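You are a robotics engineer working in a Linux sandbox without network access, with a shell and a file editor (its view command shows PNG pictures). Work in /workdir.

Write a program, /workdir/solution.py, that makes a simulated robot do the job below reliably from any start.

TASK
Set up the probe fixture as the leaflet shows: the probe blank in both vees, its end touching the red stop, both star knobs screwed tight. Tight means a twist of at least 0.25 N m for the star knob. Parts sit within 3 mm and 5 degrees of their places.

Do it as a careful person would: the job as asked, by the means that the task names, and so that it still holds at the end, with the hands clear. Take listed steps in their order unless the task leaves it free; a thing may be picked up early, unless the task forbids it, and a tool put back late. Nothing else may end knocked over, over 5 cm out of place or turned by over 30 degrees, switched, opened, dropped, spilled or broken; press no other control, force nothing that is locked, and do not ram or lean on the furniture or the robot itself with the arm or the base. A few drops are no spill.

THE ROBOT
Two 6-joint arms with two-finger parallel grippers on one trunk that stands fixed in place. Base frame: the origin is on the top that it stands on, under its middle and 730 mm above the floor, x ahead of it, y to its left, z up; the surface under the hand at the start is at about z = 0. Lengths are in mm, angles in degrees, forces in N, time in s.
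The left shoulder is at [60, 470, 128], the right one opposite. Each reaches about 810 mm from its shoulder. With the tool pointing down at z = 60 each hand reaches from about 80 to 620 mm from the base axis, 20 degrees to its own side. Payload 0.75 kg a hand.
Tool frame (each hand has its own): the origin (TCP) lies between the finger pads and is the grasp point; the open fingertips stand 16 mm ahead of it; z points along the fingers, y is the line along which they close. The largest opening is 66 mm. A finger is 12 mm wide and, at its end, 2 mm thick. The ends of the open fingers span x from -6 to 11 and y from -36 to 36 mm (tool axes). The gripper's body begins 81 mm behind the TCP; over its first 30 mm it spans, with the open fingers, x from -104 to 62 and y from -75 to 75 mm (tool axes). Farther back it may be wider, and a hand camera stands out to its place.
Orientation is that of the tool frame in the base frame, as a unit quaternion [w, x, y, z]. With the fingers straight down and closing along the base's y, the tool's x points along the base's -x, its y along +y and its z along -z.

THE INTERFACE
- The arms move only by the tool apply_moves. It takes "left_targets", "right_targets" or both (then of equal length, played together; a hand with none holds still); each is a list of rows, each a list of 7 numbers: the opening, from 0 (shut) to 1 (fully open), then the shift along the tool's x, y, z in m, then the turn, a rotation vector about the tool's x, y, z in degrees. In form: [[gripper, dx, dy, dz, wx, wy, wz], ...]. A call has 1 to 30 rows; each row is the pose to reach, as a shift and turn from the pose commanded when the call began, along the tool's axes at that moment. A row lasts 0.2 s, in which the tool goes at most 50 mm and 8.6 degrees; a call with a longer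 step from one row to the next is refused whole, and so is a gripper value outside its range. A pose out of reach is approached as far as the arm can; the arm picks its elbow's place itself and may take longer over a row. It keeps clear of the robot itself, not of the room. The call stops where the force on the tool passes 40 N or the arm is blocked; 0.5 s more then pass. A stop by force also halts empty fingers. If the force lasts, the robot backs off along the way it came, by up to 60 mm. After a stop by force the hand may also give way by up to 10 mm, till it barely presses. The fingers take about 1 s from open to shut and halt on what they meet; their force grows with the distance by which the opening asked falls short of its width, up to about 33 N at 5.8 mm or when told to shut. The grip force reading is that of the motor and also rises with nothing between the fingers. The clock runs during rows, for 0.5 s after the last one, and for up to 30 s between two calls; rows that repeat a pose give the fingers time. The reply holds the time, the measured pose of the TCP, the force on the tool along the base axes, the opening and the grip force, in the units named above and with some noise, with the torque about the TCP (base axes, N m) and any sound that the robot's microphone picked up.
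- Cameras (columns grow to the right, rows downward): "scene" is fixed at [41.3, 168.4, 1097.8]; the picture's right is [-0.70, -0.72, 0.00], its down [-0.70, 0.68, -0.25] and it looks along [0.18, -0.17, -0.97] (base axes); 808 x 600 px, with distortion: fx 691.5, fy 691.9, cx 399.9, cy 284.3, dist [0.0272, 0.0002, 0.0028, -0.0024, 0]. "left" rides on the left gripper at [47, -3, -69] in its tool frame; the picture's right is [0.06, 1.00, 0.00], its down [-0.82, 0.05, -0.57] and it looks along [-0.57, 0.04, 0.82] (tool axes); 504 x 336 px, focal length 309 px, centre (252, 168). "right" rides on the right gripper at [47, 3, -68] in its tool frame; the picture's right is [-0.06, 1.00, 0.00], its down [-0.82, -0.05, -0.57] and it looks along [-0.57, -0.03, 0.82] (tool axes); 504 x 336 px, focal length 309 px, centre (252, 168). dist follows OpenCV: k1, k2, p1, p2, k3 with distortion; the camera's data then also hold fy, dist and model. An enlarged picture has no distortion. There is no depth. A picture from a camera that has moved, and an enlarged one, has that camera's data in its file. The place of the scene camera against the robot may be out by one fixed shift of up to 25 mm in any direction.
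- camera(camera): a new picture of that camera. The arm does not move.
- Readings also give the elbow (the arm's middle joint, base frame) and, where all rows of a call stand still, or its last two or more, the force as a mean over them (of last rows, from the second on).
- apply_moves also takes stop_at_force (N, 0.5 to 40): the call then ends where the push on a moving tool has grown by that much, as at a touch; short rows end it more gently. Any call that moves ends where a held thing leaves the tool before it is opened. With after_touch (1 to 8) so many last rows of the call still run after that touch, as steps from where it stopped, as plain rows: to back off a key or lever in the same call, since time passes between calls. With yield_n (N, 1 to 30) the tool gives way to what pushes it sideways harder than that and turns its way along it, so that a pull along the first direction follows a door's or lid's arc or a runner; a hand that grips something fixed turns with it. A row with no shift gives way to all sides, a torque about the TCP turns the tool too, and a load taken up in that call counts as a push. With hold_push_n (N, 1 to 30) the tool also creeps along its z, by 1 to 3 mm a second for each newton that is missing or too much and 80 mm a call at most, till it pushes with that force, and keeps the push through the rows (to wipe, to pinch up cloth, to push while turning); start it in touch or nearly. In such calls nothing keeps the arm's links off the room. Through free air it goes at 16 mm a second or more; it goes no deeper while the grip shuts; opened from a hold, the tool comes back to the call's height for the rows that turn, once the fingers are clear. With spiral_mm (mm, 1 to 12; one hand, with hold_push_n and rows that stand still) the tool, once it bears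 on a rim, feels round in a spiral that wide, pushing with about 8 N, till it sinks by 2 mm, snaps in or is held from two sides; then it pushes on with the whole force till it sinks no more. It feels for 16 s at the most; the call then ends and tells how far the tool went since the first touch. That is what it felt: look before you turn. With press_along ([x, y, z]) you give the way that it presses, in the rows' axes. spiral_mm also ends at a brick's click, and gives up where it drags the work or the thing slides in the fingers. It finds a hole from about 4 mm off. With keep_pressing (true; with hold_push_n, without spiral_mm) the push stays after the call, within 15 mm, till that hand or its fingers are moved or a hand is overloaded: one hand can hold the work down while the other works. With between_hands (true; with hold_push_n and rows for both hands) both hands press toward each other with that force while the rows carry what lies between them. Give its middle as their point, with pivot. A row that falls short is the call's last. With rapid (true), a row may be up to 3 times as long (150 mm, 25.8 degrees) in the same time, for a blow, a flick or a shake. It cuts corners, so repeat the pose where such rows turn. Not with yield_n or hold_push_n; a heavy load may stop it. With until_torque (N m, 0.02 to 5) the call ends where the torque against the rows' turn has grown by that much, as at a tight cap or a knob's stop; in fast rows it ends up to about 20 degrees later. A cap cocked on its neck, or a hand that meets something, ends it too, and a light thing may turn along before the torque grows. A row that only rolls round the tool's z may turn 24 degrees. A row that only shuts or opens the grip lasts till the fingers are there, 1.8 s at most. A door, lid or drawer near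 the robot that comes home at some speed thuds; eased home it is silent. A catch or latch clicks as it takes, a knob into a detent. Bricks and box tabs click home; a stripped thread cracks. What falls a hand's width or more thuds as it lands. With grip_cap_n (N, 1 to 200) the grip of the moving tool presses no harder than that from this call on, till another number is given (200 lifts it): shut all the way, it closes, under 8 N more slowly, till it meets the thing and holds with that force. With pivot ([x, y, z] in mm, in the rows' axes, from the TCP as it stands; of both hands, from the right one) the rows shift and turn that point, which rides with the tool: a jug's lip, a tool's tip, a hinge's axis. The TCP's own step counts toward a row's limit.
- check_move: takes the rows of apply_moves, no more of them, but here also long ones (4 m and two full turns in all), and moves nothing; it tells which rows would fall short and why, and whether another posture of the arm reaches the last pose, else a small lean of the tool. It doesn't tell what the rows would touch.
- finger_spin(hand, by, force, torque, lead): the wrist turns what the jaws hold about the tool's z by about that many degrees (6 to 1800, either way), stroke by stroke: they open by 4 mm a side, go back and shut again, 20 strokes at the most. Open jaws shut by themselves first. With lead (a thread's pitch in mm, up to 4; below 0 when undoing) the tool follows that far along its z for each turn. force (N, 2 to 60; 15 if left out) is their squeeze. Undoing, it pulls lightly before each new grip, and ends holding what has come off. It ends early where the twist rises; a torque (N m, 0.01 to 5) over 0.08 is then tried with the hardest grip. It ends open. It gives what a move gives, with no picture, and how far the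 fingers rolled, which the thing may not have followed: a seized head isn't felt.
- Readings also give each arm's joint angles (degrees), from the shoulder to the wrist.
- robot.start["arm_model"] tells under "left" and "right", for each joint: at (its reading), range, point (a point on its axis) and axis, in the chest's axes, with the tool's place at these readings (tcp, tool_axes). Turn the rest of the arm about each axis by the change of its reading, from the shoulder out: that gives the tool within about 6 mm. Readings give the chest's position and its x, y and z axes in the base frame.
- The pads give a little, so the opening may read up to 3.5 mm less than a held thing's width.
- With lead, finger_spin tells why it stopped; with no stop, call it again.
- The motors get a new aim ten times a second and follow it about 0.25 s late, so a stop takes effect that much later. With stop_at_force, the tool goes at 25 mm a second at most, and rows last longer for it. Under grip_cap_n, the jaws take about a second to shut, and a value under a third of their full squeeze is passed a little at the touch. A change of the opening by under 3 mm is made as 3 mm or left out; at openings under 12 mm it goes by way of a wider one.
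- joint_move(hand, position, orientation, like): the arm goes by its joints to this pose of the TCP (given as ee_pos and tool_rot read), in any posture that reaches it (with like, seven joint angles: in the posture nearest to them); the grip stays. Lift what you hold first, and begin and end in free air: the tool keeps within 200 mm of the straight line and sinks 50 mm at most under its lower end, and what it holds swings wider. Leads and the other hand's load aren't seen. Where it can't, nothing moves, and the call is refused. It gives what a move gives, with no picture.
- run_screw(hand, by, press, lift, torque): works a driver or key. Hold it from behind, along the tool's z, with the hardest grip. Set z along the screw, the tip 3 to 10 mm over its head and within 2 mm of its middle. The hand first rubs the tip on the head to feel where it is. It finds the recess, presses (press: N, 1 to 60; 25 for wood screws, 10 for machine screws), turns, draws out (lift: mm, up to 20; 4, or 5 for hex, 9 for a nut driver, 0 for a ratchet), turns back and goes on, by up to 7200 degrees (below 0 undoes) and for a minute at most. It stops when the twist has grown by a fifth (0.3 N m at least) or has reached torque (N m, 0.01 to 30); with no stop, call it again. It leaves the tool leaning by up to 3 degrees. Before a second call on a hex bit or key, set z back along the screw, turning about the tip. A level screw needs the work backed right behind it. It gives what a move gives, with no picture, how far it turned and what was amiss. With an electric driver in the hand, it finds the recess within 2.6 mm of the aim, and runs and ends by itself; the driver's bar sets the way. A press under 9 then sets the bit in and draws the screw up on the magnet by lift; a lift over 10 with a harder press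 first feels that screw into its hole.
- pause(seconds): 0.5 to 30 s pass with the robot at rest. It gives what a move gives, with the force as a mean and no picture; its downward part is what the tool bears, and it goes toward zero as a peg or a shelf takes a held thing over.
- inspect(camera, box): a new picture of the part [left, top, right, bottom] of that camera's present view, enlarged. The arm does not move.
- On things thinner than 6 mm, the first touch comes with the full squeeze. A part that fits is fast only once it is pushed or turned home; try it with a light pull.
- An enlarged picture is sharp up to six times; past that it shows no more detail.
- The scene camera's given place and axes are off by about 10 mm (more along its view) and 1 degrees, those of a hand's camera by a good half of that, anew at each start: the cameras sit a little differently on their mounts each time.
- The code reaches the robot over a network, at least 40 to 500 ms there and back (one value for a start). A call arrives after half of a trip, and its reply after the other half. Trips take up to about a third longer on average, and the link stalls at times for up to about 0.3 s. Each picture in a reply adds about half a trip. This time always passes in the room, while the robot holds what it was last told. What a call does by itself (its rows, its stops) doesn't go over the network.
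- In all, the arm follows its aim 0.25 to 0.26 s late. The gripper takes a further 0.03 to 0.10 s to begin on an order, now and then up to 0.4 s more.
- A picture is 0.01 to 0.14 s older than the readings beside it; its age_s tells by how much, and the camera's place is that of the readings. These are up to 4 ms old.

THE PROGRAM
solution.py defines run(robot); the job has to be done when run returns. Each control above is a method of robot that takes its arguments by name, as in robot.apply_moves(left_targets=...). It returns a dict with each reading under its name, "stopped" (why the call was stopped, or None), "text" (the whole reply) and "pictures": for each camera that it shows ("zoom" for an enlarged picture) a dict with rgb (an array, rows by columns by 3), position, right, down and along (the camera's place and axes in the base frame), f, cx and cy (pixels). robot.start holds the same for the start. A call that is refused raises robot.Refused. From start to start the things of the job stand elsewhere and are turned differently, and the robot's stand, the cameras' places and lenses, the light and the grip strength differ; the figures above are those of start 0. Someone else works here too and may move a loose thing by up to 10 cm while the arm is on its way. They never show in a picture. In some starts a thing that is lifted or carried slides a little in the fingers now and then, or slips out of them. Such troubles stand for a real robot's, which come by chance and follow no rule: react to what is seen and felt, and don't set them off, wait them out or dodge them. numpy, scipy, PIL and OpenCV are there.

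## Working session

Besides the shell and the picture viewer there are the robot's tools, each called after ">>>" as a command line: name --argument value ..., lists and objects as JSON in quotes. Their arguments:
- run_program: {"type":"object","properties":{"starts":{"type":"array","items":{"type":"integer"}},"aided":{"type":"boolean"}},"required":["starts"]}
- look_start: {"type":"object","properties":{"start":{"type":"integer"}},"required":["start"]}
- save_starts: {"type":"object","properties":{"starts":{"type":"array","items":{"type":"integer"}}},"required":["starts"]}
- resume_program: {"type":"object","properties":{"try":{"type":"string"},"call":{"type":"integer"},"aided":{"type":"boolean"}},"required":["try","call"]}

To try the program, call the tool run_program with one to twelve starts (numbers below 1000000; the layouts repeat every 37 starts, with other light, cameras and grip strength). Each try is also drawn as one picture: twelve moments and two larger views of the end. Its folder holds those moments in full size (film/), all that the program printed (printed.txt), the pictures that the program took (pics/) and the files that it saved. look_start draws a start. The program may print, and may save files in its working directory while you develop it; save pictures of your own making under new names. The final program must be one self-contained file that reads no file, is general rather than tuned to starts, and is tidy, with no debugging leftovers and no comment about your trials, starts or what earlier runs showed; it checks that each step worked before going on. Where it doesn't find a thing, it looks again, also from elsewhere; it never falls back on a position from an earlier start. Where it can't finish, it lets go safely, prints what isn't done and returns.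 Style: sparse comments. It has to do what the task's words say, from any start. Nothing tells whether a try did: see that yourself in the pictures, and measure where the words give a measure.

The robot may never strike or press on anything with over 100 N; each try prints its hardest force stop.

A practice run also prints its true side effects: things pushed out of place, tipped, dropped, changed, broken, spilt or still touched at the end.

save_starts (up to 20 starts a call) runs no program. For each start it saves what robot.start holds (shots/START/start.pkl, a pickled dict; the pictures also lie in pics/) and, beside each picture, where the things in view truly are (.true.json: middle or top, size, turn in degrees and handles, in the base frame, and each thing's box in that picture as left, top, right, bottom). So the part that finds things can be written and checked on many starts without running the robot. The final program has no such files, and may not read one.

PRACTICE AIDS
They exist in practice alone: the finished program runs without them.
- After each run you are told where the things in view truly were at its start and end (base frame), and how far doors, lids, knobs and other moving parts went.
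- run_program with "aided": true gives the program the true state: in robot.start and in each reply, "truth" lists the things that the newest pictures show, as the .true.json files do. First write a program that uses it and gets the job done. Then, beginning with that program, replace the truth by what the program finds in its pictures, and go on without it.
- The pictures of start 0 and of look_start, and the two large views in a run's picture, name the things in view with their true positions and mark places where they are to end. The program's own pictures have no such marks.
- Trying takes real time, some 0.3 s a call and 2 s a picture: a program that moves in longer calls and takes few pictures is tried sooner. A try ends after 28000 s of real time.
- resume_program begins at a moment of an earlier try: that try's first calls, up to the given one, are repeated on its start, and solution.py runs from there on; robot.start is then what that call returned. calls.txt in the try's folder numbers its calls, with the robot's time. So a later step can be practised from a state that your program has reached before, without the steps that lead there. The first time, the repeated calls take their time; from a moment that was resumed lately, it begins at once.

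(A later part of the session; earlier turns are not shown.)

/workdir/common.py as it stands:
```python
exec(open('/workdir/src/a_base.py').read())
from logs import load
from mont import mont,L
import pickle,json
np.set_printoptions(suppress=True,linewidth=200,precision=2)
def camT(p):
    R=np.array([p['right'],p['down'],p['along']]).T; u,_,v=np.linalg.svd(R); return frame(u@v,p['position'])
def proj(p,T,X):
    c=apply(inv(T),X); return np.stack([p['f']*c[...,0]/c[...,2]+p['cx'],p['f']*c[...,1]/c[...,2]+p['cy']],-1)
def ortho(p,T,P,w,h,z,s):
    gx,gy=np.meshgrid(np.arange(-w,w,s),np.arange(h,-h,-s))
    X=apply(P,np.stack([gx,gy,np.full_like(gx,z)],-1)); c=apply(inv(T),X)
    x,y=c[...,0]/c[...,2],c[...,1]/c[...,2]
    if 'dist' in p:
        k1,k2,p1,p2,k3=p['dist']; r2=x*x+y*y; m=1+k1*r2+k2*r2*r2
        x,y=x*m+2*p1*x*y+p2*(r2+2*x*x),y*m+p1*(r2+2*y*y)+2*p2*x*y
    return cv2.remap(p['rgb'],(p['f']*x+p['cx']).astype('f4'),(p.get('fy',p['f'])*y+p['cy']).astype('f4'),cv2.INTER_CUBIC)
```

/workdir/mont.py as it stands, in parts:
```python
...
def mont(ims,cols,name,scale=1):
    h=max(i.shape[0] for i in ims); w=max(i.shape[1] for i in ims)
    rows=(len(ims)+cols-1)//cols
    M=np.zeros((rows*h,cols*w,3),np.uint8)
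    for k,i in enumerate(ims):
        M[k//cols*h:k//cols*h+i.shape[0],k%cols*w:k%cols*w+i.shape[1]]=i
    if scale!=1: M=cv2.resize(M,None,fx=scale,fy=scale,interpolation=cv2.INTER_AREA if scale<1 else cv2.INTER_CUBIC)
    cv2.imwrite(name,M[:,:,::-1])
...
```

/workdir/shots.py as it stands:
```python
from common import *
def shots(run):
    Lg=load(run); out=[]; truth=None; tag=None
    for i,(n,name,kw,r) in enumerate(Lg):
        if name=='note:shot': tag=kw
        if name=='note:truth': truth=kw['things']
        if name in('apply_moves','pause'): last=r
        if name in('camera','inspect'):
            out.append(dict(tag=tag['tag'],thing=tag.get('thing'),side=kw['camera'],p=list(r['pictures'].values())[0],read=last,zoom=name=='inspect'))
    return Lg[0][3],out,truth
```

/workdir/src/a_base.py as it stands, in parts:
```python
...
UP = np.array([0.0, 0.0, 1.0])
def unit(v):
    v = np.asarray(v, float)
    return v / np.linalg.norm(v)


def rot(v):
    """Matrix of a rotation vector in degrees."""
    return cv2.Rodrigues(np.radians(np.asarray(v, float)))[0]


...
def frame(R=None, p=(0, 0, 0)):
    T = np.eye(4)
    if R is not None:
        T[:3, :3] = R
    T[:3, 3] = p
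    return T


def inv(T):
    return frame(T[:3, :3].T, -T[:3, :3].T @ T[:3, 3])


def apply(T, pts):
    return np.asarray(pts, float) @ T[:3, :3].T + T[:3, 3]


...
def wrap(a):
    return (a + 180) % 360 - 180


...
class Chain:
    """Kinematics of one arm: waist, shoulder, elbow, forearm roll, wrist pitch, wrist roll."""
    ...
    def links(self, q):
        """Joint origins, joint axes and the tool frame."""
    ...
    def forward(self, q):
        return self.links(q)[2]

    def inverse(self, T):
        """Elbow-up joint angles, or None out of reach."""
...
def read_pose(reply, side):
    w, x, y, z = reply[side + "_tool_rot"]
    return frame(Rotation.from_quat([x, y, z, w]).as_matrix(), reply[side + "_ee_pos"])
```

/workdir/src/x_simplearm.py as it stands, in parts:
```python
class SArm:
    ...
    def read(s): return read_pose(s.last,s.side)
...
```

View /workdir/tmp/m.png

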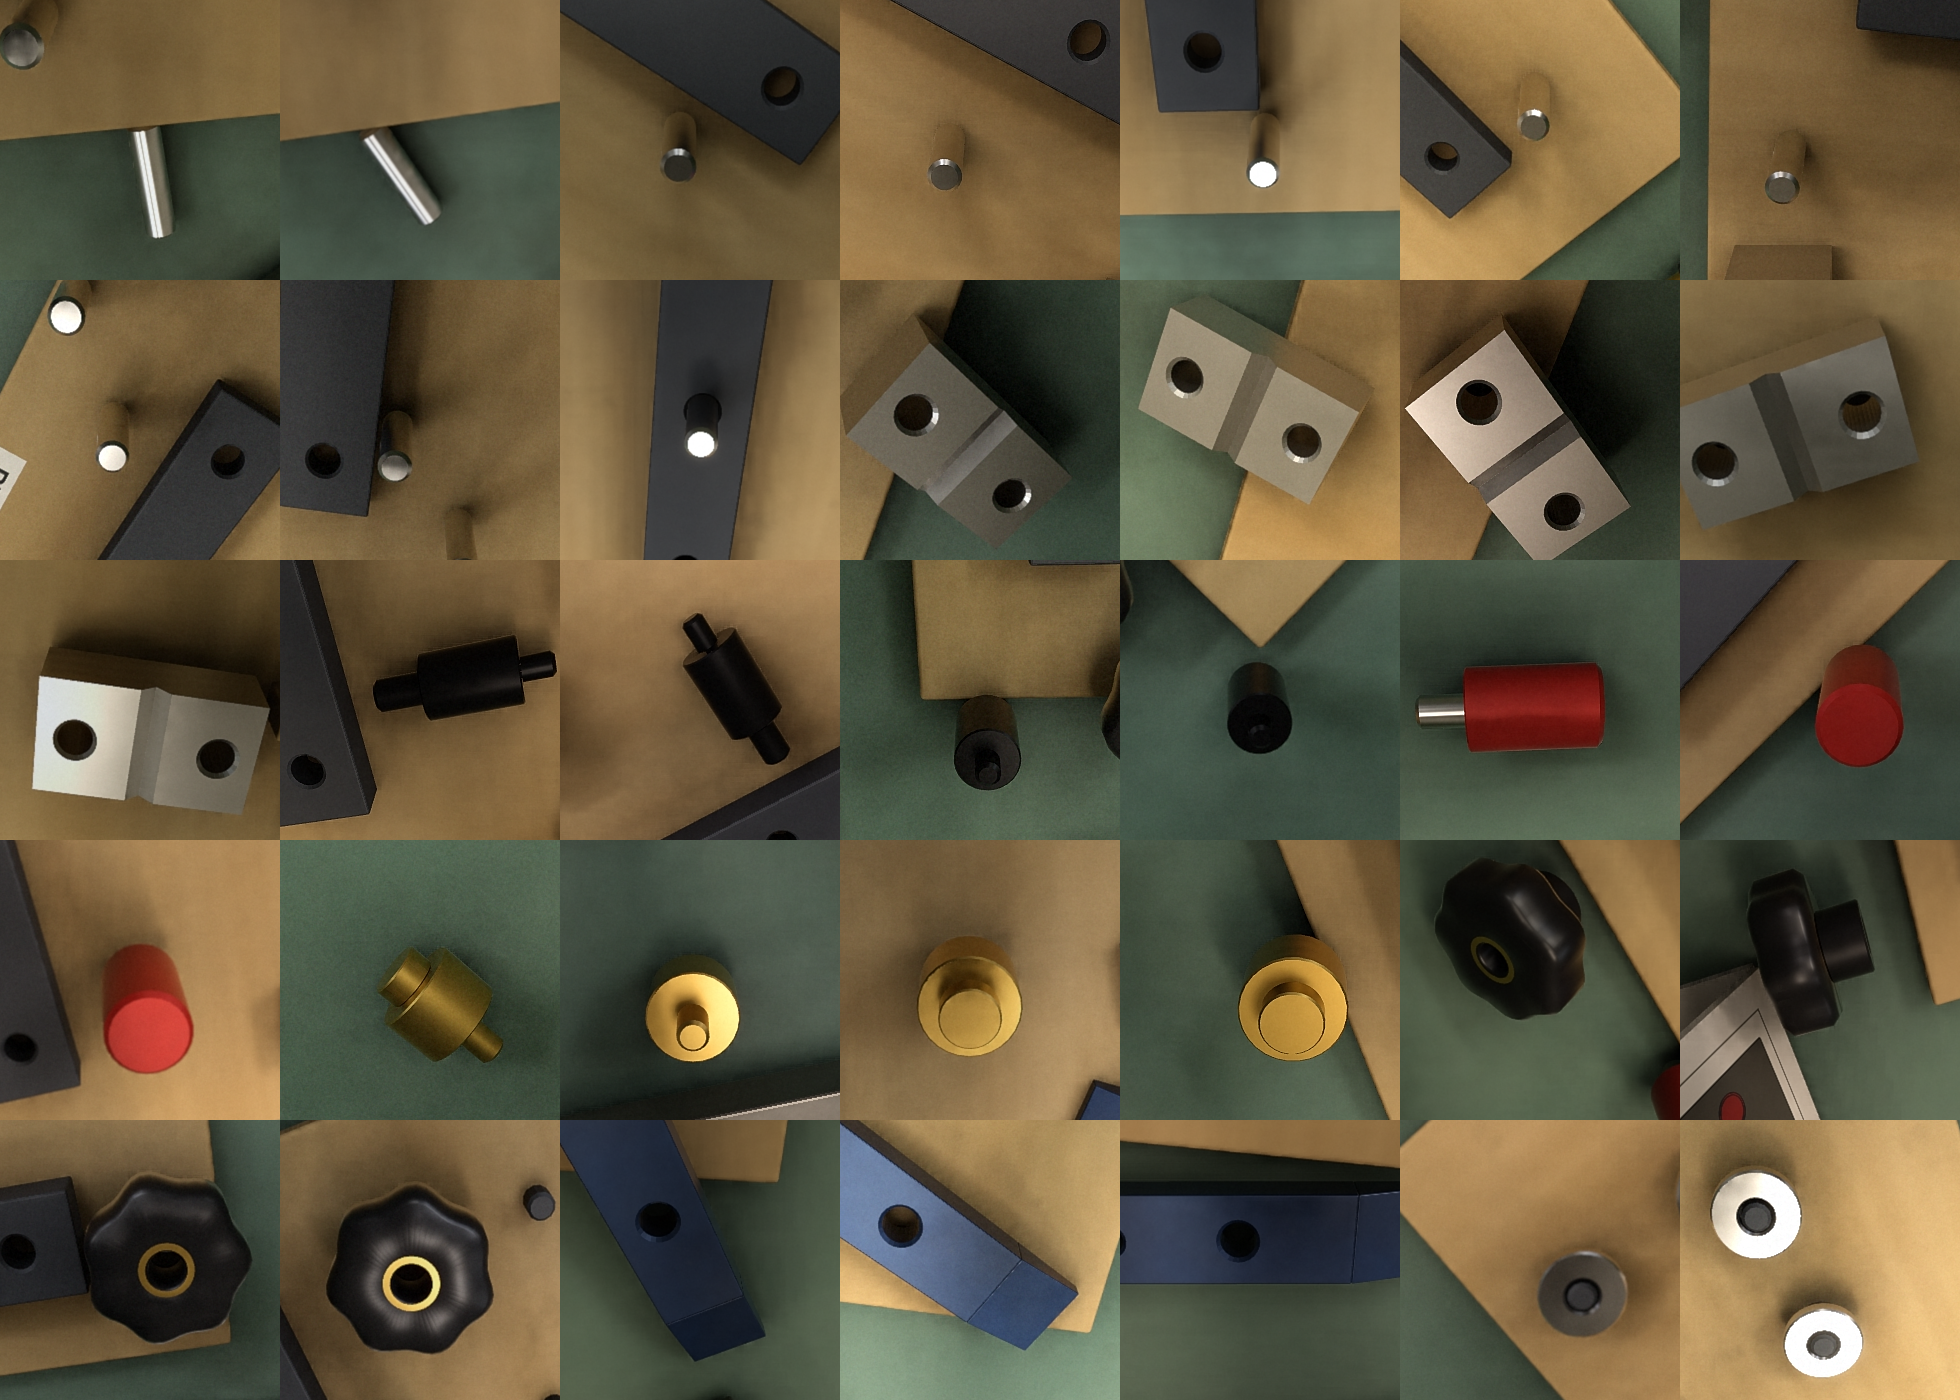

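```bash
cd /workdir; python3 - <<'E'
from shots import *
s,S,tr=shots('007_start34')
v=[x for x in S if x['tag']=='finger' and x['side']=='right']
g=lambda im:(255*(im/255.)**.5).astype('u1')
for x in v: print(x['zoom'],x['read']['right_width'],x['p']['f'],x['p']['cx'],x['p']['cy'])
mont([g(v[k]['p']['rgb']) for k in (0,1,3,4,5,6)],3,'tmp/m.png',1.3)
E
```

```text
False 66.0 308.9 252.0 168.0
True 66.0 1235.4 608.0 352.0
False 46.0 308.9 252.0 168.0
False 26.0 308.9 252.0 168.0
False 10.0 308.9 252.0 168.0
True 10.0 926.6 252.0 252.0
False 0.0 308.9 252.0 168.0
False 65.6 308.9 252.0 168.0
True 65.6 1235.4 608.0 352.0
```

View /workdir/tmp/m.png

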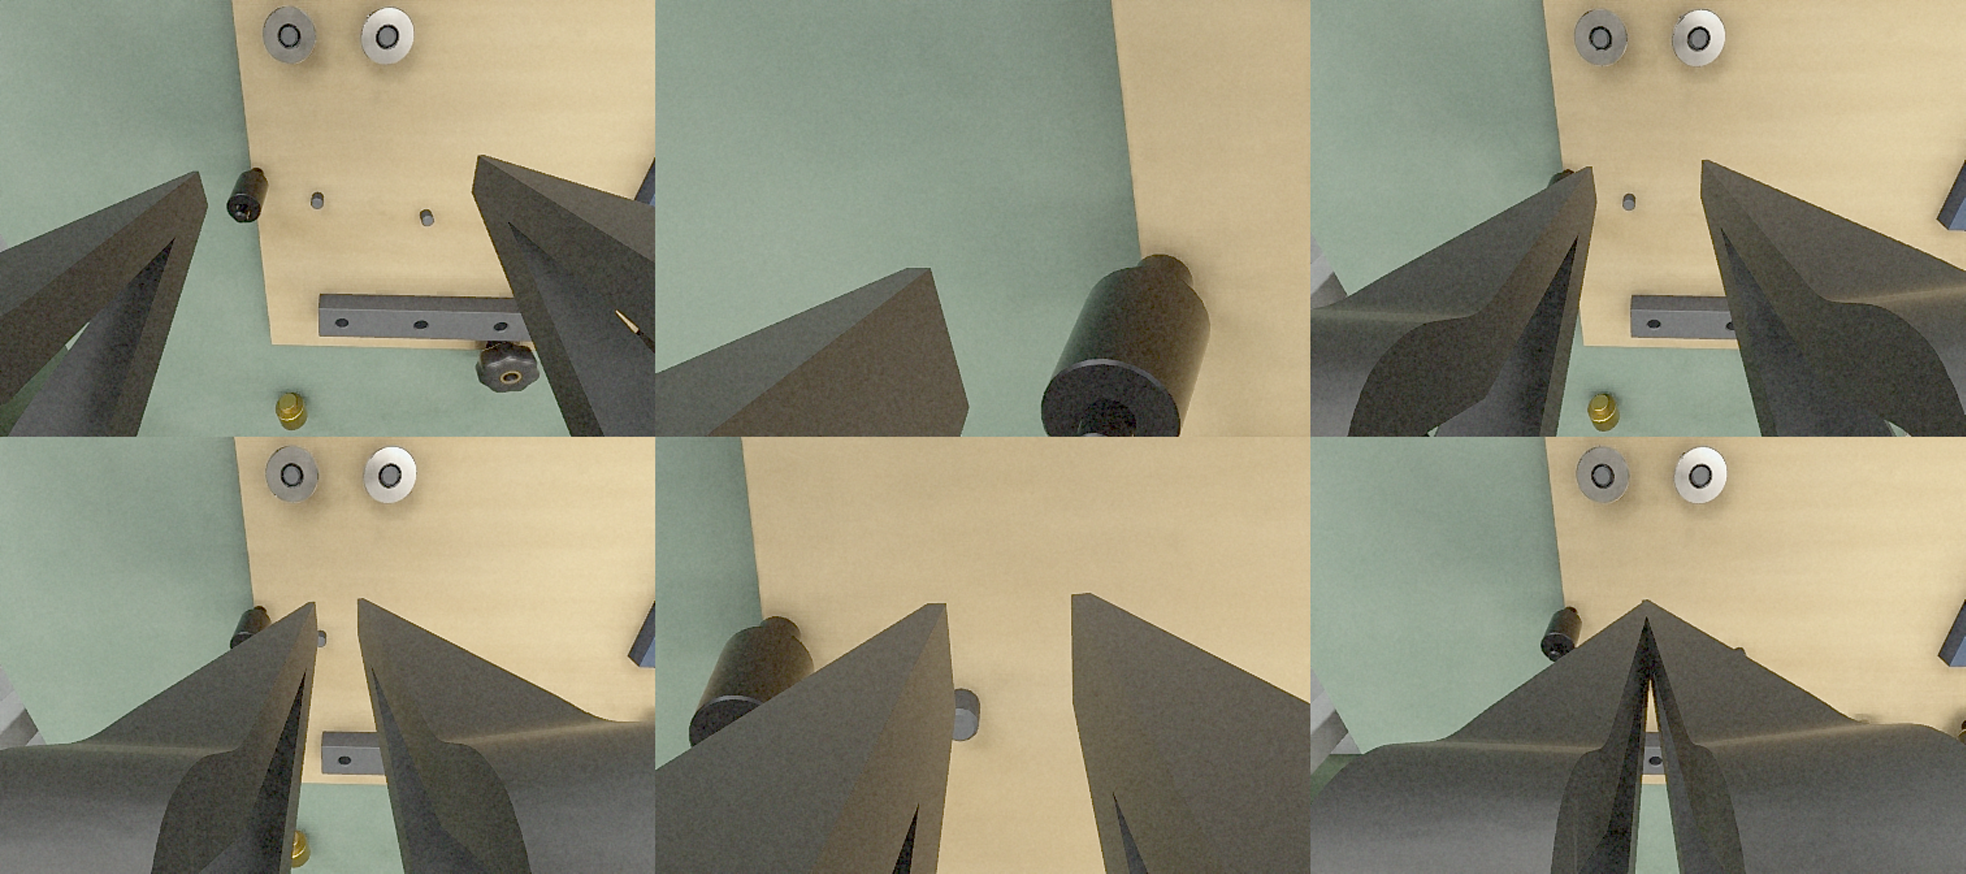

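```bash
cd /workdir; cat > src/b_sight.py <<'E'


LIGHT = np.log(np.arange(256, dtype=np.float32) + 6)


def ramp(x, lo, hi):
    return np.clip((x - lo) / (hi - lo), 0, 1)


def tones(rgb):
    """Log brightness, redness and blueness."""
    c = LIGHT[rgb]
    return np.stack([c.mean(-1), c[..., 0] - c[..., 1], c[..., 2] - c[..., 1]], -1)


def remap(image, uv, how=cv2.INTER_LINEAR, outside=None):
    flat = np.asarray(uv, np.float32).reshape(-1, 2)
    grid = np.concatenate([flat, np.zeros((-len(flat) % 512 or 512, 2), np.float32)]).reshape(-1, 512, 2)
    border = cv2.BORDER_REPLICATE if outside is None else cv2.BORDER_CONSTANT
    out = cv2.remap(image, grid, None, how, borderMode=border, borderValue=outside or 0)
    return out.reshape(-1, *image.shape[2:])[:len(flat)].reshape(*np.shape(uv)[:-1], *image.shape[2:])


def lens_frame(picture):
    axes = np.array([picture["right"], picture["down"], picture["along"]]).T
    return frame(Rotation.from_matrix(axes).as_matrix(), picture["position"])


class View:
    """A hand camera's picture, with its pose as the arm's calibration gives it."""

    def __init__(self, rig, picture, width):
        self.rig, self.width = rig, width
        self.rgb = cv2.GaussianBlur(np.ascontiguousarray(picture["rgb"][..., :3]), (3, 3), 0.6)
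        self.f, self.centre = picture["f"], np.array([picture["cx"], picture["cy"]]) - 0.5
        self.q = rig.chain.inverse(lens_frame(picture) @ inv(rig.given_mount))
        self.refresh()

    def refresh(self):
        self.set_pose(self.rig.true_pose(self.q) @ self.rig.mount)
        self.hidden = np.zeros(self.rgb.shape[:2], np.uint8)
        for side in (-1, 1):
            c = apply(inv(self.rig.mount), finger_points(FINGER_SHADE, self.width, side))
            uv = c[:, :2] / np.maximum(c[:, 2:], 3) * self.f + self.centre
            for piece in (uv[:12], uv[8:]):
                cv2.fillConvexPoly(self.hidden, cv2.convexHull(np.round(piece).astype(np.int32)), 1)

    def set_pose(self, T):
        self.T, self.eye = T, T[:3, 3]

    def project(self, X):
        c = (X - self.eye) @ self.T[:3, :3]
        return c[..., :2] / np.maximum(c[..., 2:], 1) * self.f + self.centre

    def rays(self, uv):
        xy = (np.asarray(uv, float) - self.centre) / self.f
        return np.concatenate([xy, np.ones_like(xy[..., :1])], -1) @ self.T[:3, :3].T

    def scale(self, point):
        """Pixels to the millimetre at a point."""
        return self.f / max((point - self.eye) @ self.T[:3, 2], 1)

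    def clear(self, uv):
        return remap(self.hidden, uv, cv2.INTER_NEAREST, 1) == 0

    def tones(self, uv):
        return tones(remap(self.rgb, uv)) - self.rig.mat

    def normals(self, X, tangent):
        """Image points, and image normals that point to the tangent's right as the camera sees it."""
        uv = self.project(X)
        d = self.project(X + 0.1 * tangent) - uv
        d /= np.linalg.norm(d, axis=-1, keepdims=True) + 1e-9
        return uv, np.stack([-d[..., 1], d[..., 0]], -1)

    def slopes(self, X, normal, about):
        """How far each point moves along its image normal for a turn (degrees) about a point and for a shift."""
        c = (X - self.eye) @ self.T[:3, :3]
        g = np.column_stack([normal, -(normal * c[:, :2]).sum(1) / c[:, 2]]) * (self.f / c[:, 2:]) @ self.T[:3, :3].T
        return np.hstack([np.radians(np.cross(X - about, g)), g])

    def profiles(self, uv, normal, offsets):
        line = uv[:, None] + normal[:, None] * offsets[:, None]
        along = np.stack([normal[:, 1], -normal[:, 0]], -1)[:, None]
        rgb = remap(self.rgb, np.stack([line - 1.3 * along, line, line + 1.3 * along])).astype(np.float32).mean(0)
        return rgb, self.clear(line)

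    def find_edges(self, uv, normal, reach, rise=None, masked=True):
        """Offset along the normal and strength of the best edge; rise weights the change of tones if its sense is known."""
        step = max(0.5, reach / 12)
        k = max(1, round(1 / step))
        n = int(reach / step) + k + 1
        offsets = np.arange(-n, n + 1) * step
        rgb, clear = self.profiles(uv, normal, offsets)
        if not masked:
            clear = np.ones_like(clear)
        d = (rgb[:, 2 * k:] - rgb[:, :-2 * k]) / (ndimage.uniform_filter1d(rgb, 6 * k + 1, 1)[:, k:-k] + 14)
        d = np.stack([d.mean(-1), d[..., 0] - d[..., 1], d[..., 2] - d[..., 1]], -1)
        e = np.sqrt((d * d) @ [1, 4, 2])
        if rise is not None:
            signed = (d * rise[:, None]).sum(-1)
            e = np.where(np.abs(rise).sum(1)[:, None] > 0, np.maximum(signed, 0), e)
        offsets = offsets[k:-k]
        a, b, c = e[:, :-2], e[:, 1:-1], e[:, 2:]
        peaks = (b >= a) & (b > c) & clear[:, :-2 * k - 2] & clear[:, 2 * k + 2:]
        j = (peaks * np.sqrt(np.minimum(b, 0.6)) * np.exp(-(offsets[1:-1] / reach) ** 2)).argmax(1)
        i = np.arange(len(j))
        a, b, c = a[i, j], b[i, j], c[i, j]
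        found = peaks[i, j]
        return offsets[j + 1] + found * step / 2 * (a - c) / np.minimum(a - 2 * b + c, -1e-6), b * found


def is_mat(t):
    return ramp(t[..., 1], 0.16, 0.07) * ramp(t[..., 2], 0.32, 0.2)


def is_wood(t):
    return ramp(t[..., 1], 0.22, 0.34) * ramp(t[..., 1], 1.0, 0.8) * ramp(t[..., 2], -0.06, -0.18)


def is_grey(t):
    return ramp(t[..., 1], 0.07, 0.16) * ramp(t[..., 1], 0.6, 0.45) * ramp(t[..., 2], -0.18, -0.06) * ramp(t[..., 2], 0.5, 0.35)


def segment(a, b, spacing):
    a, b = np.asarray(a, float), np.asarray(b, float)
    n = max(2, round(np.linalg.norm(b - a) / spacing))
    return a + (b - a) * ((np.arange(n) + 0.5) / n)[:, None], np.tile(unit(b - a), (n, 1))


def circle(centre, radius, n):
    a = (np.arange(n) + 0.5) * 2 * np.pi / n
    out = np.column_stack([np.cos(a), np.sin(a), np.zeros(n)])
    return centre + radius * out, np.cross(UP, out)


def joined(pieces):
    return tuple(np.concatenate(column) for column in zip(*pieces))


def finger_points(points, width, side):
    return (np.asarray(points, float) + [0, width / 2, 0]) * [1, side, 1]


FINGER_SHADE = [(x * s, y, z) for x, y0, y1, z in ((7, -1, 3.5, 17.5), (13, 0, 15, -10), (21, 2, 28, -40), (36, 2, 60, -62))
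                for s in (-1, 1) for y in (y0, y1)]
E
cat > src/c_calib.py <<'E'


PLATE_HALF, PLATE_TOP = (130, 65), 20.0
BOARD_HALF, BOARD_TOP = {"left": (130, 125), "right": (130, 125)}, 9.0
HOLES = np.array([(-50, -42), (-50, -8), (50, -42), (50, -8), (-105, 30), (110.3, -25), (-50, 48), (50, 48)], float)


class Rig:
    """An arm's true geometry: joint offsets, sag under gravity and the camera's mount."""

    SPREAD = np.array([2, 1, 1, 4, 3, 3, 0.08, 0.15, 0.5, 0.4, 0.7, 0.7, 0.7, 7, 7, 7])

    def __init__(self, start, side):
        self.side = side
        self.chain = Chain(start["arm_model"][side], np.array(start["chest position"]))
        self.given_mount = inv(read_pose(start, side)) @ lens_frame(start["pictures"][side])
        self.mat = np.zeros(3, np.float32)
        self.set_errors(np.zeros(16))

    def set_errors(self, x):
        self.errors = x
        self.mount = frame(rot(x[10:13]) @ self.given_mount[:3, :3], self.given_mount[:3, 3] + x[13:])

    def weight_torques(self, q):
        origins, axes, T = self.chain.links(q)
        masses = ((0.8, (origins[1] + origins[2]) / 2, 1), (0.65, (origins[2] + origins[3]) / 2, 2), (0.9, origins[3] + 75 * T[:3, 2], 4))
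        lever = np.array([sum(m * (p - origins[j]) for m, p, last in masses if last >= j) for j in range(1, 5)])
        return 9.8e-3 * (lever[:, 0] * axes[1:5, 1] - lever[:, 1] * axes[1:5, 0])

    def slack(self, q):
        return self.errors[:6] + np.r_[0, self.errors[6:10] * self.weight_torques(q), 0]

    def true_pose(self, q):
        return self.chain.forward(q + self.slack(q))

    def joints_for(self, T):
        """The readings at which the tool truly has this pose."""
        q = self.chain.inverse(T)
        return None if q is None else q - self.slack(q - self.errors[:6])

    def twists(self, q):
        """The camera's turn about the origin and shift for each error."""
        origins, axes, T = self.chain.links(q + self.slack(q))
        joints = np.hstack([axes, np.radians(np.cross(origins, axes))])
        R, eye = T[:3, :3].T, (T @ self.mount)[:3, 3]
        return np.vstack([joints, joints[1:5] * self.weight_torques(q)[:, None],
                          np.hstack([R, np.radians(np.cross(eye, R))]), np.hstack([np.zeros((3, 3)), R])]).T


class Landmark:
    """A flat slab on the table: the plate or a parts board."""

    def __init__(self, half, top, colour, holes=()):
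        self.half, self.top, self.colour, self.holes = np.array(half, float), top, colour, holes
        self.place = None

    @property
    def T(self):
        return frame(rot([0, 0, self.place[2]]), [*self.place[:2], 0])

    def covers(self, X, margin=0.0):
        return (np.abs(apply(inv(self.T), X)[..., :2]) < self.half + margin).all(-1)

    def outline(self, eye, fine):
        eye = apply(inv(self.T), eye)
        corners = self.half * [(-1, -1), (1, -1), (1, 1), (-1, 1)]
        pieces = []
        for a, b in zip(corners, np.roll(corners, -1, 0)):
            facing = (eye[:2] - a) @ [b[1] - a[1], a[0] - b[0]] > 0
            z = 0 if facing and not len(self.holes) else self.top
            X, t = segment([*a, z], [*b, z], 7)
            pieces.append((X, t, np.zeros(len(X), bool)))
        for hole in self.holes if fine else ():
            pieces.append((*circle([*hole, self.top - 0.3], 4.1, 12), np.ones(12, bool)))
        return joined(pieces)

    def observe(self, view, reach, cover=None):
        """Model points, the image points that match them and the image normals."""
        X, t, hole = self.outline(view.eye, reach < 6)
        W = apply(self.T, X)
        uv, n = view.normals(W, t @ self.T[:3, :3].T)
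        keep = view.clear(uv) & ((W - view.eye) @ view.T[:3, 2] > 30) & (np.linalg.norm(W - view.eye, axis=1) < 520)
        if cover is not None and keep.any():
            keep[keep] = ~cover(view.eye, W[keep])
        X, uv, n, hole = X[keep], uv[keep], n[keep], hole[keep]
        if len(X) < 6:
            return None
        if reach < 6:
            offset, strength = view.find_edges(uv, n, reach, np.where(hole[:, None], [1.0, 0, 0], [0, -3.0, 0]))
            beyond = is_mat(view.tones(uv + n * (offset[:, None] + 4)))
            good = (strength > 0.1) & (hole | (beyond > 0.5))
        else:
            offsets = np.arange(-reach - 5, reach + 6)
            line = uv[:, None] + n[:, None] * offsets[:, None]
            seen, clear = view.tones(line), view.clear(line)
            inner, outer = (ndimage.uniform_filter1d(kind(seen) * clear, 5, 1) for kind in (self.colour, is_mat))
            fit = inner[:, 2:-8] * outer[:, 8:-2]
            j = (fit * np.exp(-0.5 * (offsets[5:-5] / reach) ** 2)).argmax(1)
            offset, good = offsets[5:-5][j], fit[np.arange(len(j)), j] > 0.4
        if good.sum() < 6:
            return None
        return X[good], (uv + n * offset[:, None])[good], n[good]

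    def search(self, views, xs, ys, turns):
        """Rough place from colour alone; returns how well it fits."""
        step = 5
        grid = np.stack([*np.meshgrid(np.arange(xs[0] - 170, xs[1] + 170, step), np.arange(ys[0] - 170, ys[1] + 170, step))], -1)
        X = np.concatenate([grid, np.full_like(grid[..., :1], self.top)], -1).astype(float)
        own, mat, seen = np.zeros((3, *X.shape[:2]), np.float32)
        for view in views:
            uv = view.project(X)
            clear = view.clear(uv) & (np.linalg.norm(X - view.eye, axis=-1) < 520)
            t = view.tones(uv)
            own += clear * self.colour(t) * (t[..., 0] > 3.7)
            mat += clear * is_mat(t)
            seen += clear
        own, mat = own / (seen + 0.3), mat / (seen + 0.3)
        local = np.stack(np.meshgrid(*[np.arange(-34, 35) * step] * 2), -1)
        best = -1
        for turn in turns:
            out = (np.abs(local @ rot([0, 0, turn])[:2, :2]) - self.half).max(-1)
            inside, ring = ((m / m.sum()).astype(np.float32) for m in (out < 0, (out > 0) & (out < 20)))
            score = cv2.matchTemplate(own - mat, inside, cv2.TM_CCORR) + cv2.matchTemplate(mat - own, ring, cv2.TM_CCORR)
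            j, i = np.unravel_index(score.argmax(), score.shape)
            if score[j, i] > best:
                best, self.place = score[j, i], np.array([*grid[j + 34, i + 34], turn], float)
        return best


def pull(residual, scale):
    return 1 / (1 + (residual / scale) ** 2)


class Calibration:
    """Fits both arms' errors and the landmarks' places to all that was seen of the landmarks and fingers."""

    PLAY = np.array([0.04] * 3 + [0.15] * 3)

    def __init__(self, rigs):
        self.rigs = rigs
        self.marks = {side: Landmark(BOARD_HALF[side], BOARD_TOP, is_wood) for side in rigs}
        self.marks["plate"] = Landmark(PLATE_HALF, PLATE_TOP, is_grey, HOLES)
        self.sightings = {}
        self.fingers = {side: [] for side in rigs}

    def measure(self, views, reach, cover=None):
        for view in views:
            for name, mark in self.marks.items():
                seen = None if mark.place is None else mark.observe(view, reach, cover)
                self.sightings.pop((view, name), None)
                if seen:
                    self.sightings[view, name] = seen

    def solve(self, scale, rounds=2):
        slots = {side: slice(16 * k, 16 * k + 16) for k, side in enumerate(self.rigs)}
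        places = {name: slice(32 + 3 * k, 35 + 3 * k) for k, name in enumerate(self.marks)}
        views = {view for view, _ in self.sightings}
        for _ in range(rounds):
            H, g = np.eye(41) * 1e-4, np.zeros(41)
            for side, rig in self.rigs.items():
                H[slots[side], slots[side]] += np.diag(rig.SPREAD ** -2.0)
                g[slots[side]] -= rig.errors / rig.SPREAD ** 2
                mount = slice(slots[side].start + 10, slots[side].stop)
                for r, J in self.finger_residuals(rig):
                    w = pull(r, scale) / len(r) * 12 / scale ** 2
                    H[mount, mount] += J.T @ (J * w[:, None])
                    g[mount] -= J.T @ (w * r)
            twists = {view: view.rig.twists(view.q) for view in views}
            for (view, name), (X, uv, n) in self.sightings.items():
                mark = self.marks[name]
                W = apply(mark.T, X)
                r = ((view.project(W) - uv) * n).sum(1)
                A = view.slopes(W, n, view.eye)
                w = pull(r, scale) * 0.3 / scale ** 2
                N, b = A.T @ (A * w[:, None]), A.T @ (w * r)
                soften = np.linalg.inv(np.eye(6) + N * self.PLAY ** 2)
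                B = np.zeros((6, 41))
                B[:, slots[view.rig.side]] = -twists[view]
                B[:, places[name]] = np.array([[0, 0, 0, 1, 0, 0], [0, 0, 0, 0, 1, 0], [0, 0, 1, *np.radians(np.cross(mark.T[:3, 3], UP))]]).T
                B[3:] += np.radians(np.cross(B[:3].T, view.eye)).T
                H += B.T @ soften @ N @ B
                g -= B.T @ soften @ b
            d = np.linalg.solve(H, g)
            for side, rig in self.rigs.items():
                rig.set_errors(rig.errors + d[slots[side]])
            for name, mark in self.marks.items():
                if mark.place is not None:
                    mark.place = mark.place + d[places[name]]
            for view in views:
                view.set_pose(view.rig.true_pose(view.q) @ view.rig.mount)

    def finger_residuals(self, rig):
        return []

    def settle(self, views, reaches):
        for reach in reaches:
            self.measure(views, reach)
            self.solve(max(0.5, reach / 4))
            for view in views:
                view.refresh()

    def misfit(self, views, name):
        """Median distance in pixels between a landmark's edges and the model's, and their number."""
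        r = [((view.project(apply(self.marks[name].T, X)) - uv) * n).sum(1)
             for (view, other), (X, uv, n) in self.sightings.items() if other == name and view in views]
        r = np.abs(np.concatenate(r)) if r else np.array([9.0])
        return np.median(r), len(r)


def learn_mat_colour(views):
    t = np.concatenate([tones(view.rgb[::6, ::6]).reshape(-1, 3) for view in views])
    t = t[t[:, 0] > 3.9]
    green = t[t[:, 1] < np.percentile(t[:, 1], 10) + 0.1]
    views[0].rig.mat = np.array([0, *np.median(green[:, 1:], 0)], np.float32)
E
cat > cal1.py <<'E'
from shots import *
for f in ('b_sight','c_calib'): exec(open(f'/workdir/src/{f}.py').read())
def calibrate(st,verbose=True):
    s,S,tr=shots(f'007_start{st}')
    rigs={h:Rig(s,h) for h in ('left','right')}; C=Calibration(rigs)
    for x in S: x['v']=View(rigs[x['side']],x['p'],x['read'][x['side']+'_width'])
    t0=time.time(); sc=[]
    for h,sg in (('left',1),('right',-1)):
        V=[x['v'] for x in S if x['side']==h and x['tag']=='survey']
        learn_mat_colour(V)
        sc.append(C.marks[h].search(V,(230,470),sorted((sg*150,sg*450)),range(-24,25,3)))
        C.settle(V,(40,25,14,8,4))
    V=[x['v'] for x in S if x['tag'] in('survey','plate')]
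    for v in V: v.refresh()
    P=C.marks['plate']; sc.append(P.search(V,(150,470),(-170,220),range(0,180,4)))
    C.settle(V,(20,10,6))
    d=[]
    for k in range(2):
        P.place[2]+=180; X=apply(P.T,np.c_[HOLES,np.full(8,20)])
        d.append(np.mean(np.concatenate([(v.tones(v.project(X))[:,0])[v.clear(v.project(X))] for v in V])))
    if d[0]<d[1]: P.place[2]+=180
    P.place[2]=wrap(P.place[2])
    C.settle(V,(4,3,2,2))
    for x in S: x['v'].refresh()
    if verbose:
        print(st,'t %.1f'%(time.time()-t0),np.array(sc),'plate',P.place,tr[0]['centre'][:2],tr[0]['yaw'],'L',C.marks['left'].place,'R',C.marks['right'].place,' '.join('%.2f/%d'%C.misfit(V,n) for n in C.marks))
    return C,S,tr
ALL=(0,1,4,9,11,14,16,20,28,32,34,36)
if __name__=='__main__':
    for st in ALL: calibrate(st)
E
python3 cal1.py
```

```text
0 t 5.1 [1.34 1.46 1.79] plate [248.66  58.22  36.54] [250.0, 57.0] 36.0 L [318.34 363.4    0.2 ] R [ 313.94 -253.76    0.05] 0.22/830 0.35/769 0.36/2443
1 t 5.3 [1.52 1.25 1.68] plate [ 402.95   81.6  -107.32] [400.0, 77.0] -108.0 L [365.65 368.82   0.57] R [ 370.84 -250.57    0.48] 0.27/751 0.48/763 0.36/2642
4 t 5.0 [1.11 1.   1.74] plate [235.02  56.79 134.71] [234.0, 55.0] 135.0 L [308.89 362.28  -1.47] R [ 304.18 -264.89    6.66] 0.39/786 0.39/792 0.43/2733
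9 t 4.7 [1.04 1.29 1.67] plate [265.73 123.23 166.29] [265.0, 120.0] 165.0 L [298.69 379.79   2.46] R [ 316.83 -253.85    2.11] 0.34/813 0.38/698 0.44/2591
11 t 4.9 [1.28 1.12 1.6 ] plate [289.21 -21.17 -43.44] [284.0, -26.0] -45.0 L [314.46 270.62   1.11] R [ 319.77 -368.75   -2.67] 0.34/867 0.46/560 0.45/2518
14 t 5.0 [1.34 1.14 1.67] plate [360.78  -9.28  72.32] [359.0, -12.0] 72.0 L [333.42 329.33   2.14] R [ 319.67 -302.44    0.59] 0.26/802 0.40/801 0.40/2613
16 t 5.3 [1.4  1.27 1.79] plate [395.07 -25.59  95.27] [400.0, -22.0] 96.0 L [380.39 265.61  -4.62] R [ 358.4  -358.72   -0.31] 0.22/849 0.28/622 0.32/2380
20 t 4.9 [1.52 0.98 1.58] plate [303.14  19.96  38.2 ] [301.0, 17.0] 38.0 L [365.49 317.9    0.29] R [ 366.47 -301.68   -0.07] 0.30/826 0.40/596 0.38/2788
28 t 5.4 [0.95 1.31 1.74] plate [231.08 -21.01 -71.36] [227.0, -20.0] -71.0 L [319.67 263.29  -0.22] R [ 316.57 -355.72   -0.35] 0.31/806 0.30/607 0.38/2553
32 t 5.1 [1.35 1.   1.58] plate [250.72 -28.   123.56] [249.0, -27.0] 124.0 L [318.77 263.82  -0.44] R [ 317.82 -363.91    0.63] 0.42/785 0.33/772 0.43/2445
34 t 4.9 [1.53 1.4  1.71] plate [329.5   -5.81 176.78] [329.0, -4.0] 177.0 L [370.03 362.59  -0.59] R [ 357.98 -256.06   -1.49] 0.43/627 0.33/827 0.38/2638
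36 t 5.1 [1.2  1.05 1.71] plate [350.66  83.16  -4.46] [356.0, 85.0] -4.0 L [359.32 312.91   0.07] R [ 357.31 -305.95   -0.29] 0.26/899 0.43/708 0.40/2267
```

```bash
cd /workdir
cat > an6.py <<'E'
from cal1 import *
acc={}; res={}
def orthov(V,T,w,h,z,s):
    gx,gy=np.meshgrid(np.arange(-w,w+.01,s),np.arange(h,-h-.01,-s)); X=apply(T,np.stack([gx,gy,np.full_like(gx,z)],-1))
    st=[]
    for v in V:
        uv=v.project(X); im=remap(v.rgb,uv).astype('f2'); im[~v.clear(uv)|(np.linalg.norm(X-v.eye,axis=-1)>420)]=np.nan; st.append(im)
    return st
for st in (0,4,14,20,36):
    C,S,tr=calibrate(st,False)
    for h in ('left','right'):
        V=[x['v'] for x in S if x['side']==h and x['tag']=='survey']
        for z in (17,23): acc.setdefault((h,z),[]).append(np.nanmedian(np.array(orthov(V,C.marks[h].T,140,135,z,.5),'f4'),0))
    for (v,name),(X,uv,n) in C.sightings.items():
        m=C.marks[name]; W=apply(m.T,X); r=((uv-v.project(W))*n).sum(1); A=v.slopes(W,n,v.eye)[:,3:]@m.T[:3,:3]
        for ax in (0,1):
            for z in (0,m.top):
                k=(np.abs(np.abs(X[:,ax])-m.half[ax])<.01)&(X[:,2]==z)
                res.setdefault((name,ax,z),[]).extend(r[k]/A[k,ax]*np.sign(X[k,ax]))
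for k,v in res.items():
    if len(v): print(k,len(v),np.percentile(v,[25,50,75]))
mont([np.nan_to_num(np.nanmedian(acc[k],0)).astype('u1') for k in sorted(acc)],2,'tmp/m.png',1.3)
E
python3 an6.py 2>/dev/null
```

```text
('left', 0, 0) 419 [-0.38 -0.09  0.16]
('left', 0, 9.0) 1370 [-0.17  0.09  0.37]
('left', 1, 0) 1233 [-0.58 -0.22  0.02]
('left', 1, 9.0) 1121 [-0.2   0.1   0.33]
('plate', 0, 20.0) 1850 [-0.33 -0.04  0.26]
('plate', 1, 20.0) 4424 [-0.34 -0.07  0.19]
('right', 0, 0) 438 [-0.45 -0.09  0.22]
('right', 0, 9.0) 1197 [-0.14  0.21  0.68]
('right', 1, 0) 1097 [-0.84 -0.3   0.17]
('right', 1, 9.0) 934 [-0.1   0.25  0.59]
```

View /workdir/tmp/m.png

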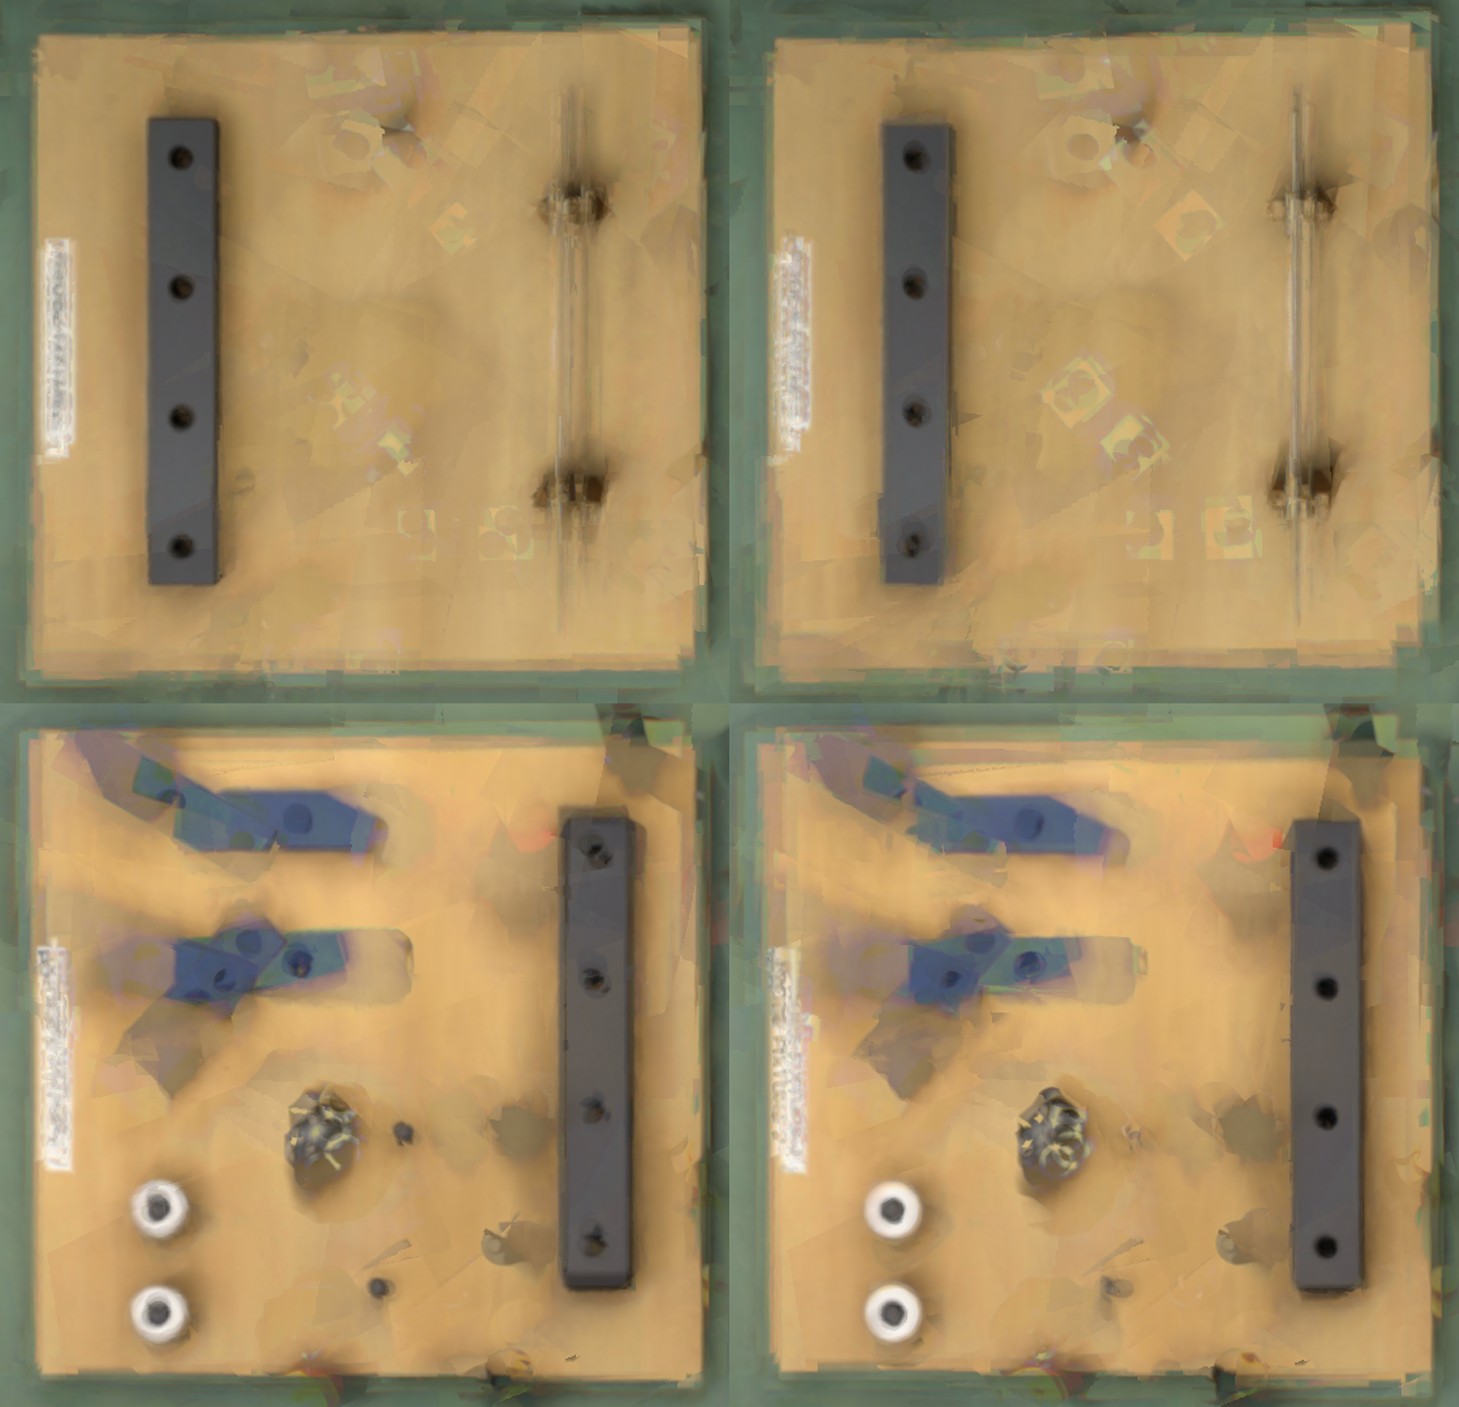

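```bash
cd /workdir
cat > an7.py <<'E'
from cal1 import *
data=[]
for st in ALL:
    C,S,tr=calibrate(st,False)
    for h in ('left','right'):
        data.append((C.rigs[h],[x['v'] for x in S if x['side']==h and x['tag']=='finger' and x['v'].width>5]))
    if st in (0,1,4,9):
        V=[x['v'] for x in S if x['tag'] in('survey','plate')]
        o=[]
        for top in (16,18,20,22):
            C.marks['plate'].top=top; C.settle(V,(4,2,2,2)); o.append('%d: '%top+' '.join('%.3f'%C.misfit(V,n)[0] for n in C.marks)+str(C.marks['plate'].place-[*tr[0]['centre'][:2],tr[0]['yaw']]))
        print(st,*o,sep='\n  ')
        C.marks['plate'].top=20; C.settle(V,(4,2,2,2))
E
python3 an7.py
```

```text
0
  16: 0.350 0.403 0.396[-2.22  1.32  0.54]
  18: 0.292 0.393 0.355[-1.66  1.18  0.53]
  20: 0.222 0.353 0.359[-1.34  1.19  0.54]
  22: 0.340 0.370 0.449[-1.02  1.2   0.51]
1
  16: 0.361 0.486 0.404[2.12 4.67 0.65]
  18: 0.318 0.453 0.364[2.67 4.65 0.67]
  20: 0.275 0.481 0.362[2.97 4.61 0.68]
  22: 0.373 0.583 0.407[2.95 4.28 0.67]
4
  16: 0.317 0.448 0.392[ 1.08  1.42 -0.22]
  18: 0.381 0.366 0.414[ 1.01  1.5  -0.26]
  20: 0.398 0.392 0.422[ 1.02  1.82 -0.29]
  22: 0.661 0.481 0.512[ 1.18  2.28 -0.29]
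9
  16: 0.331 0.471 0.392[0.17 3.33 1.37]
  18: 0.336 0.410 0.397[0.41 3.31 1.34]
  20: 0.351 0.376 0.451[0.75 3.25 1.29]
  22: 0.491 0.442 0.528[1.57 3.53 1.28]
```

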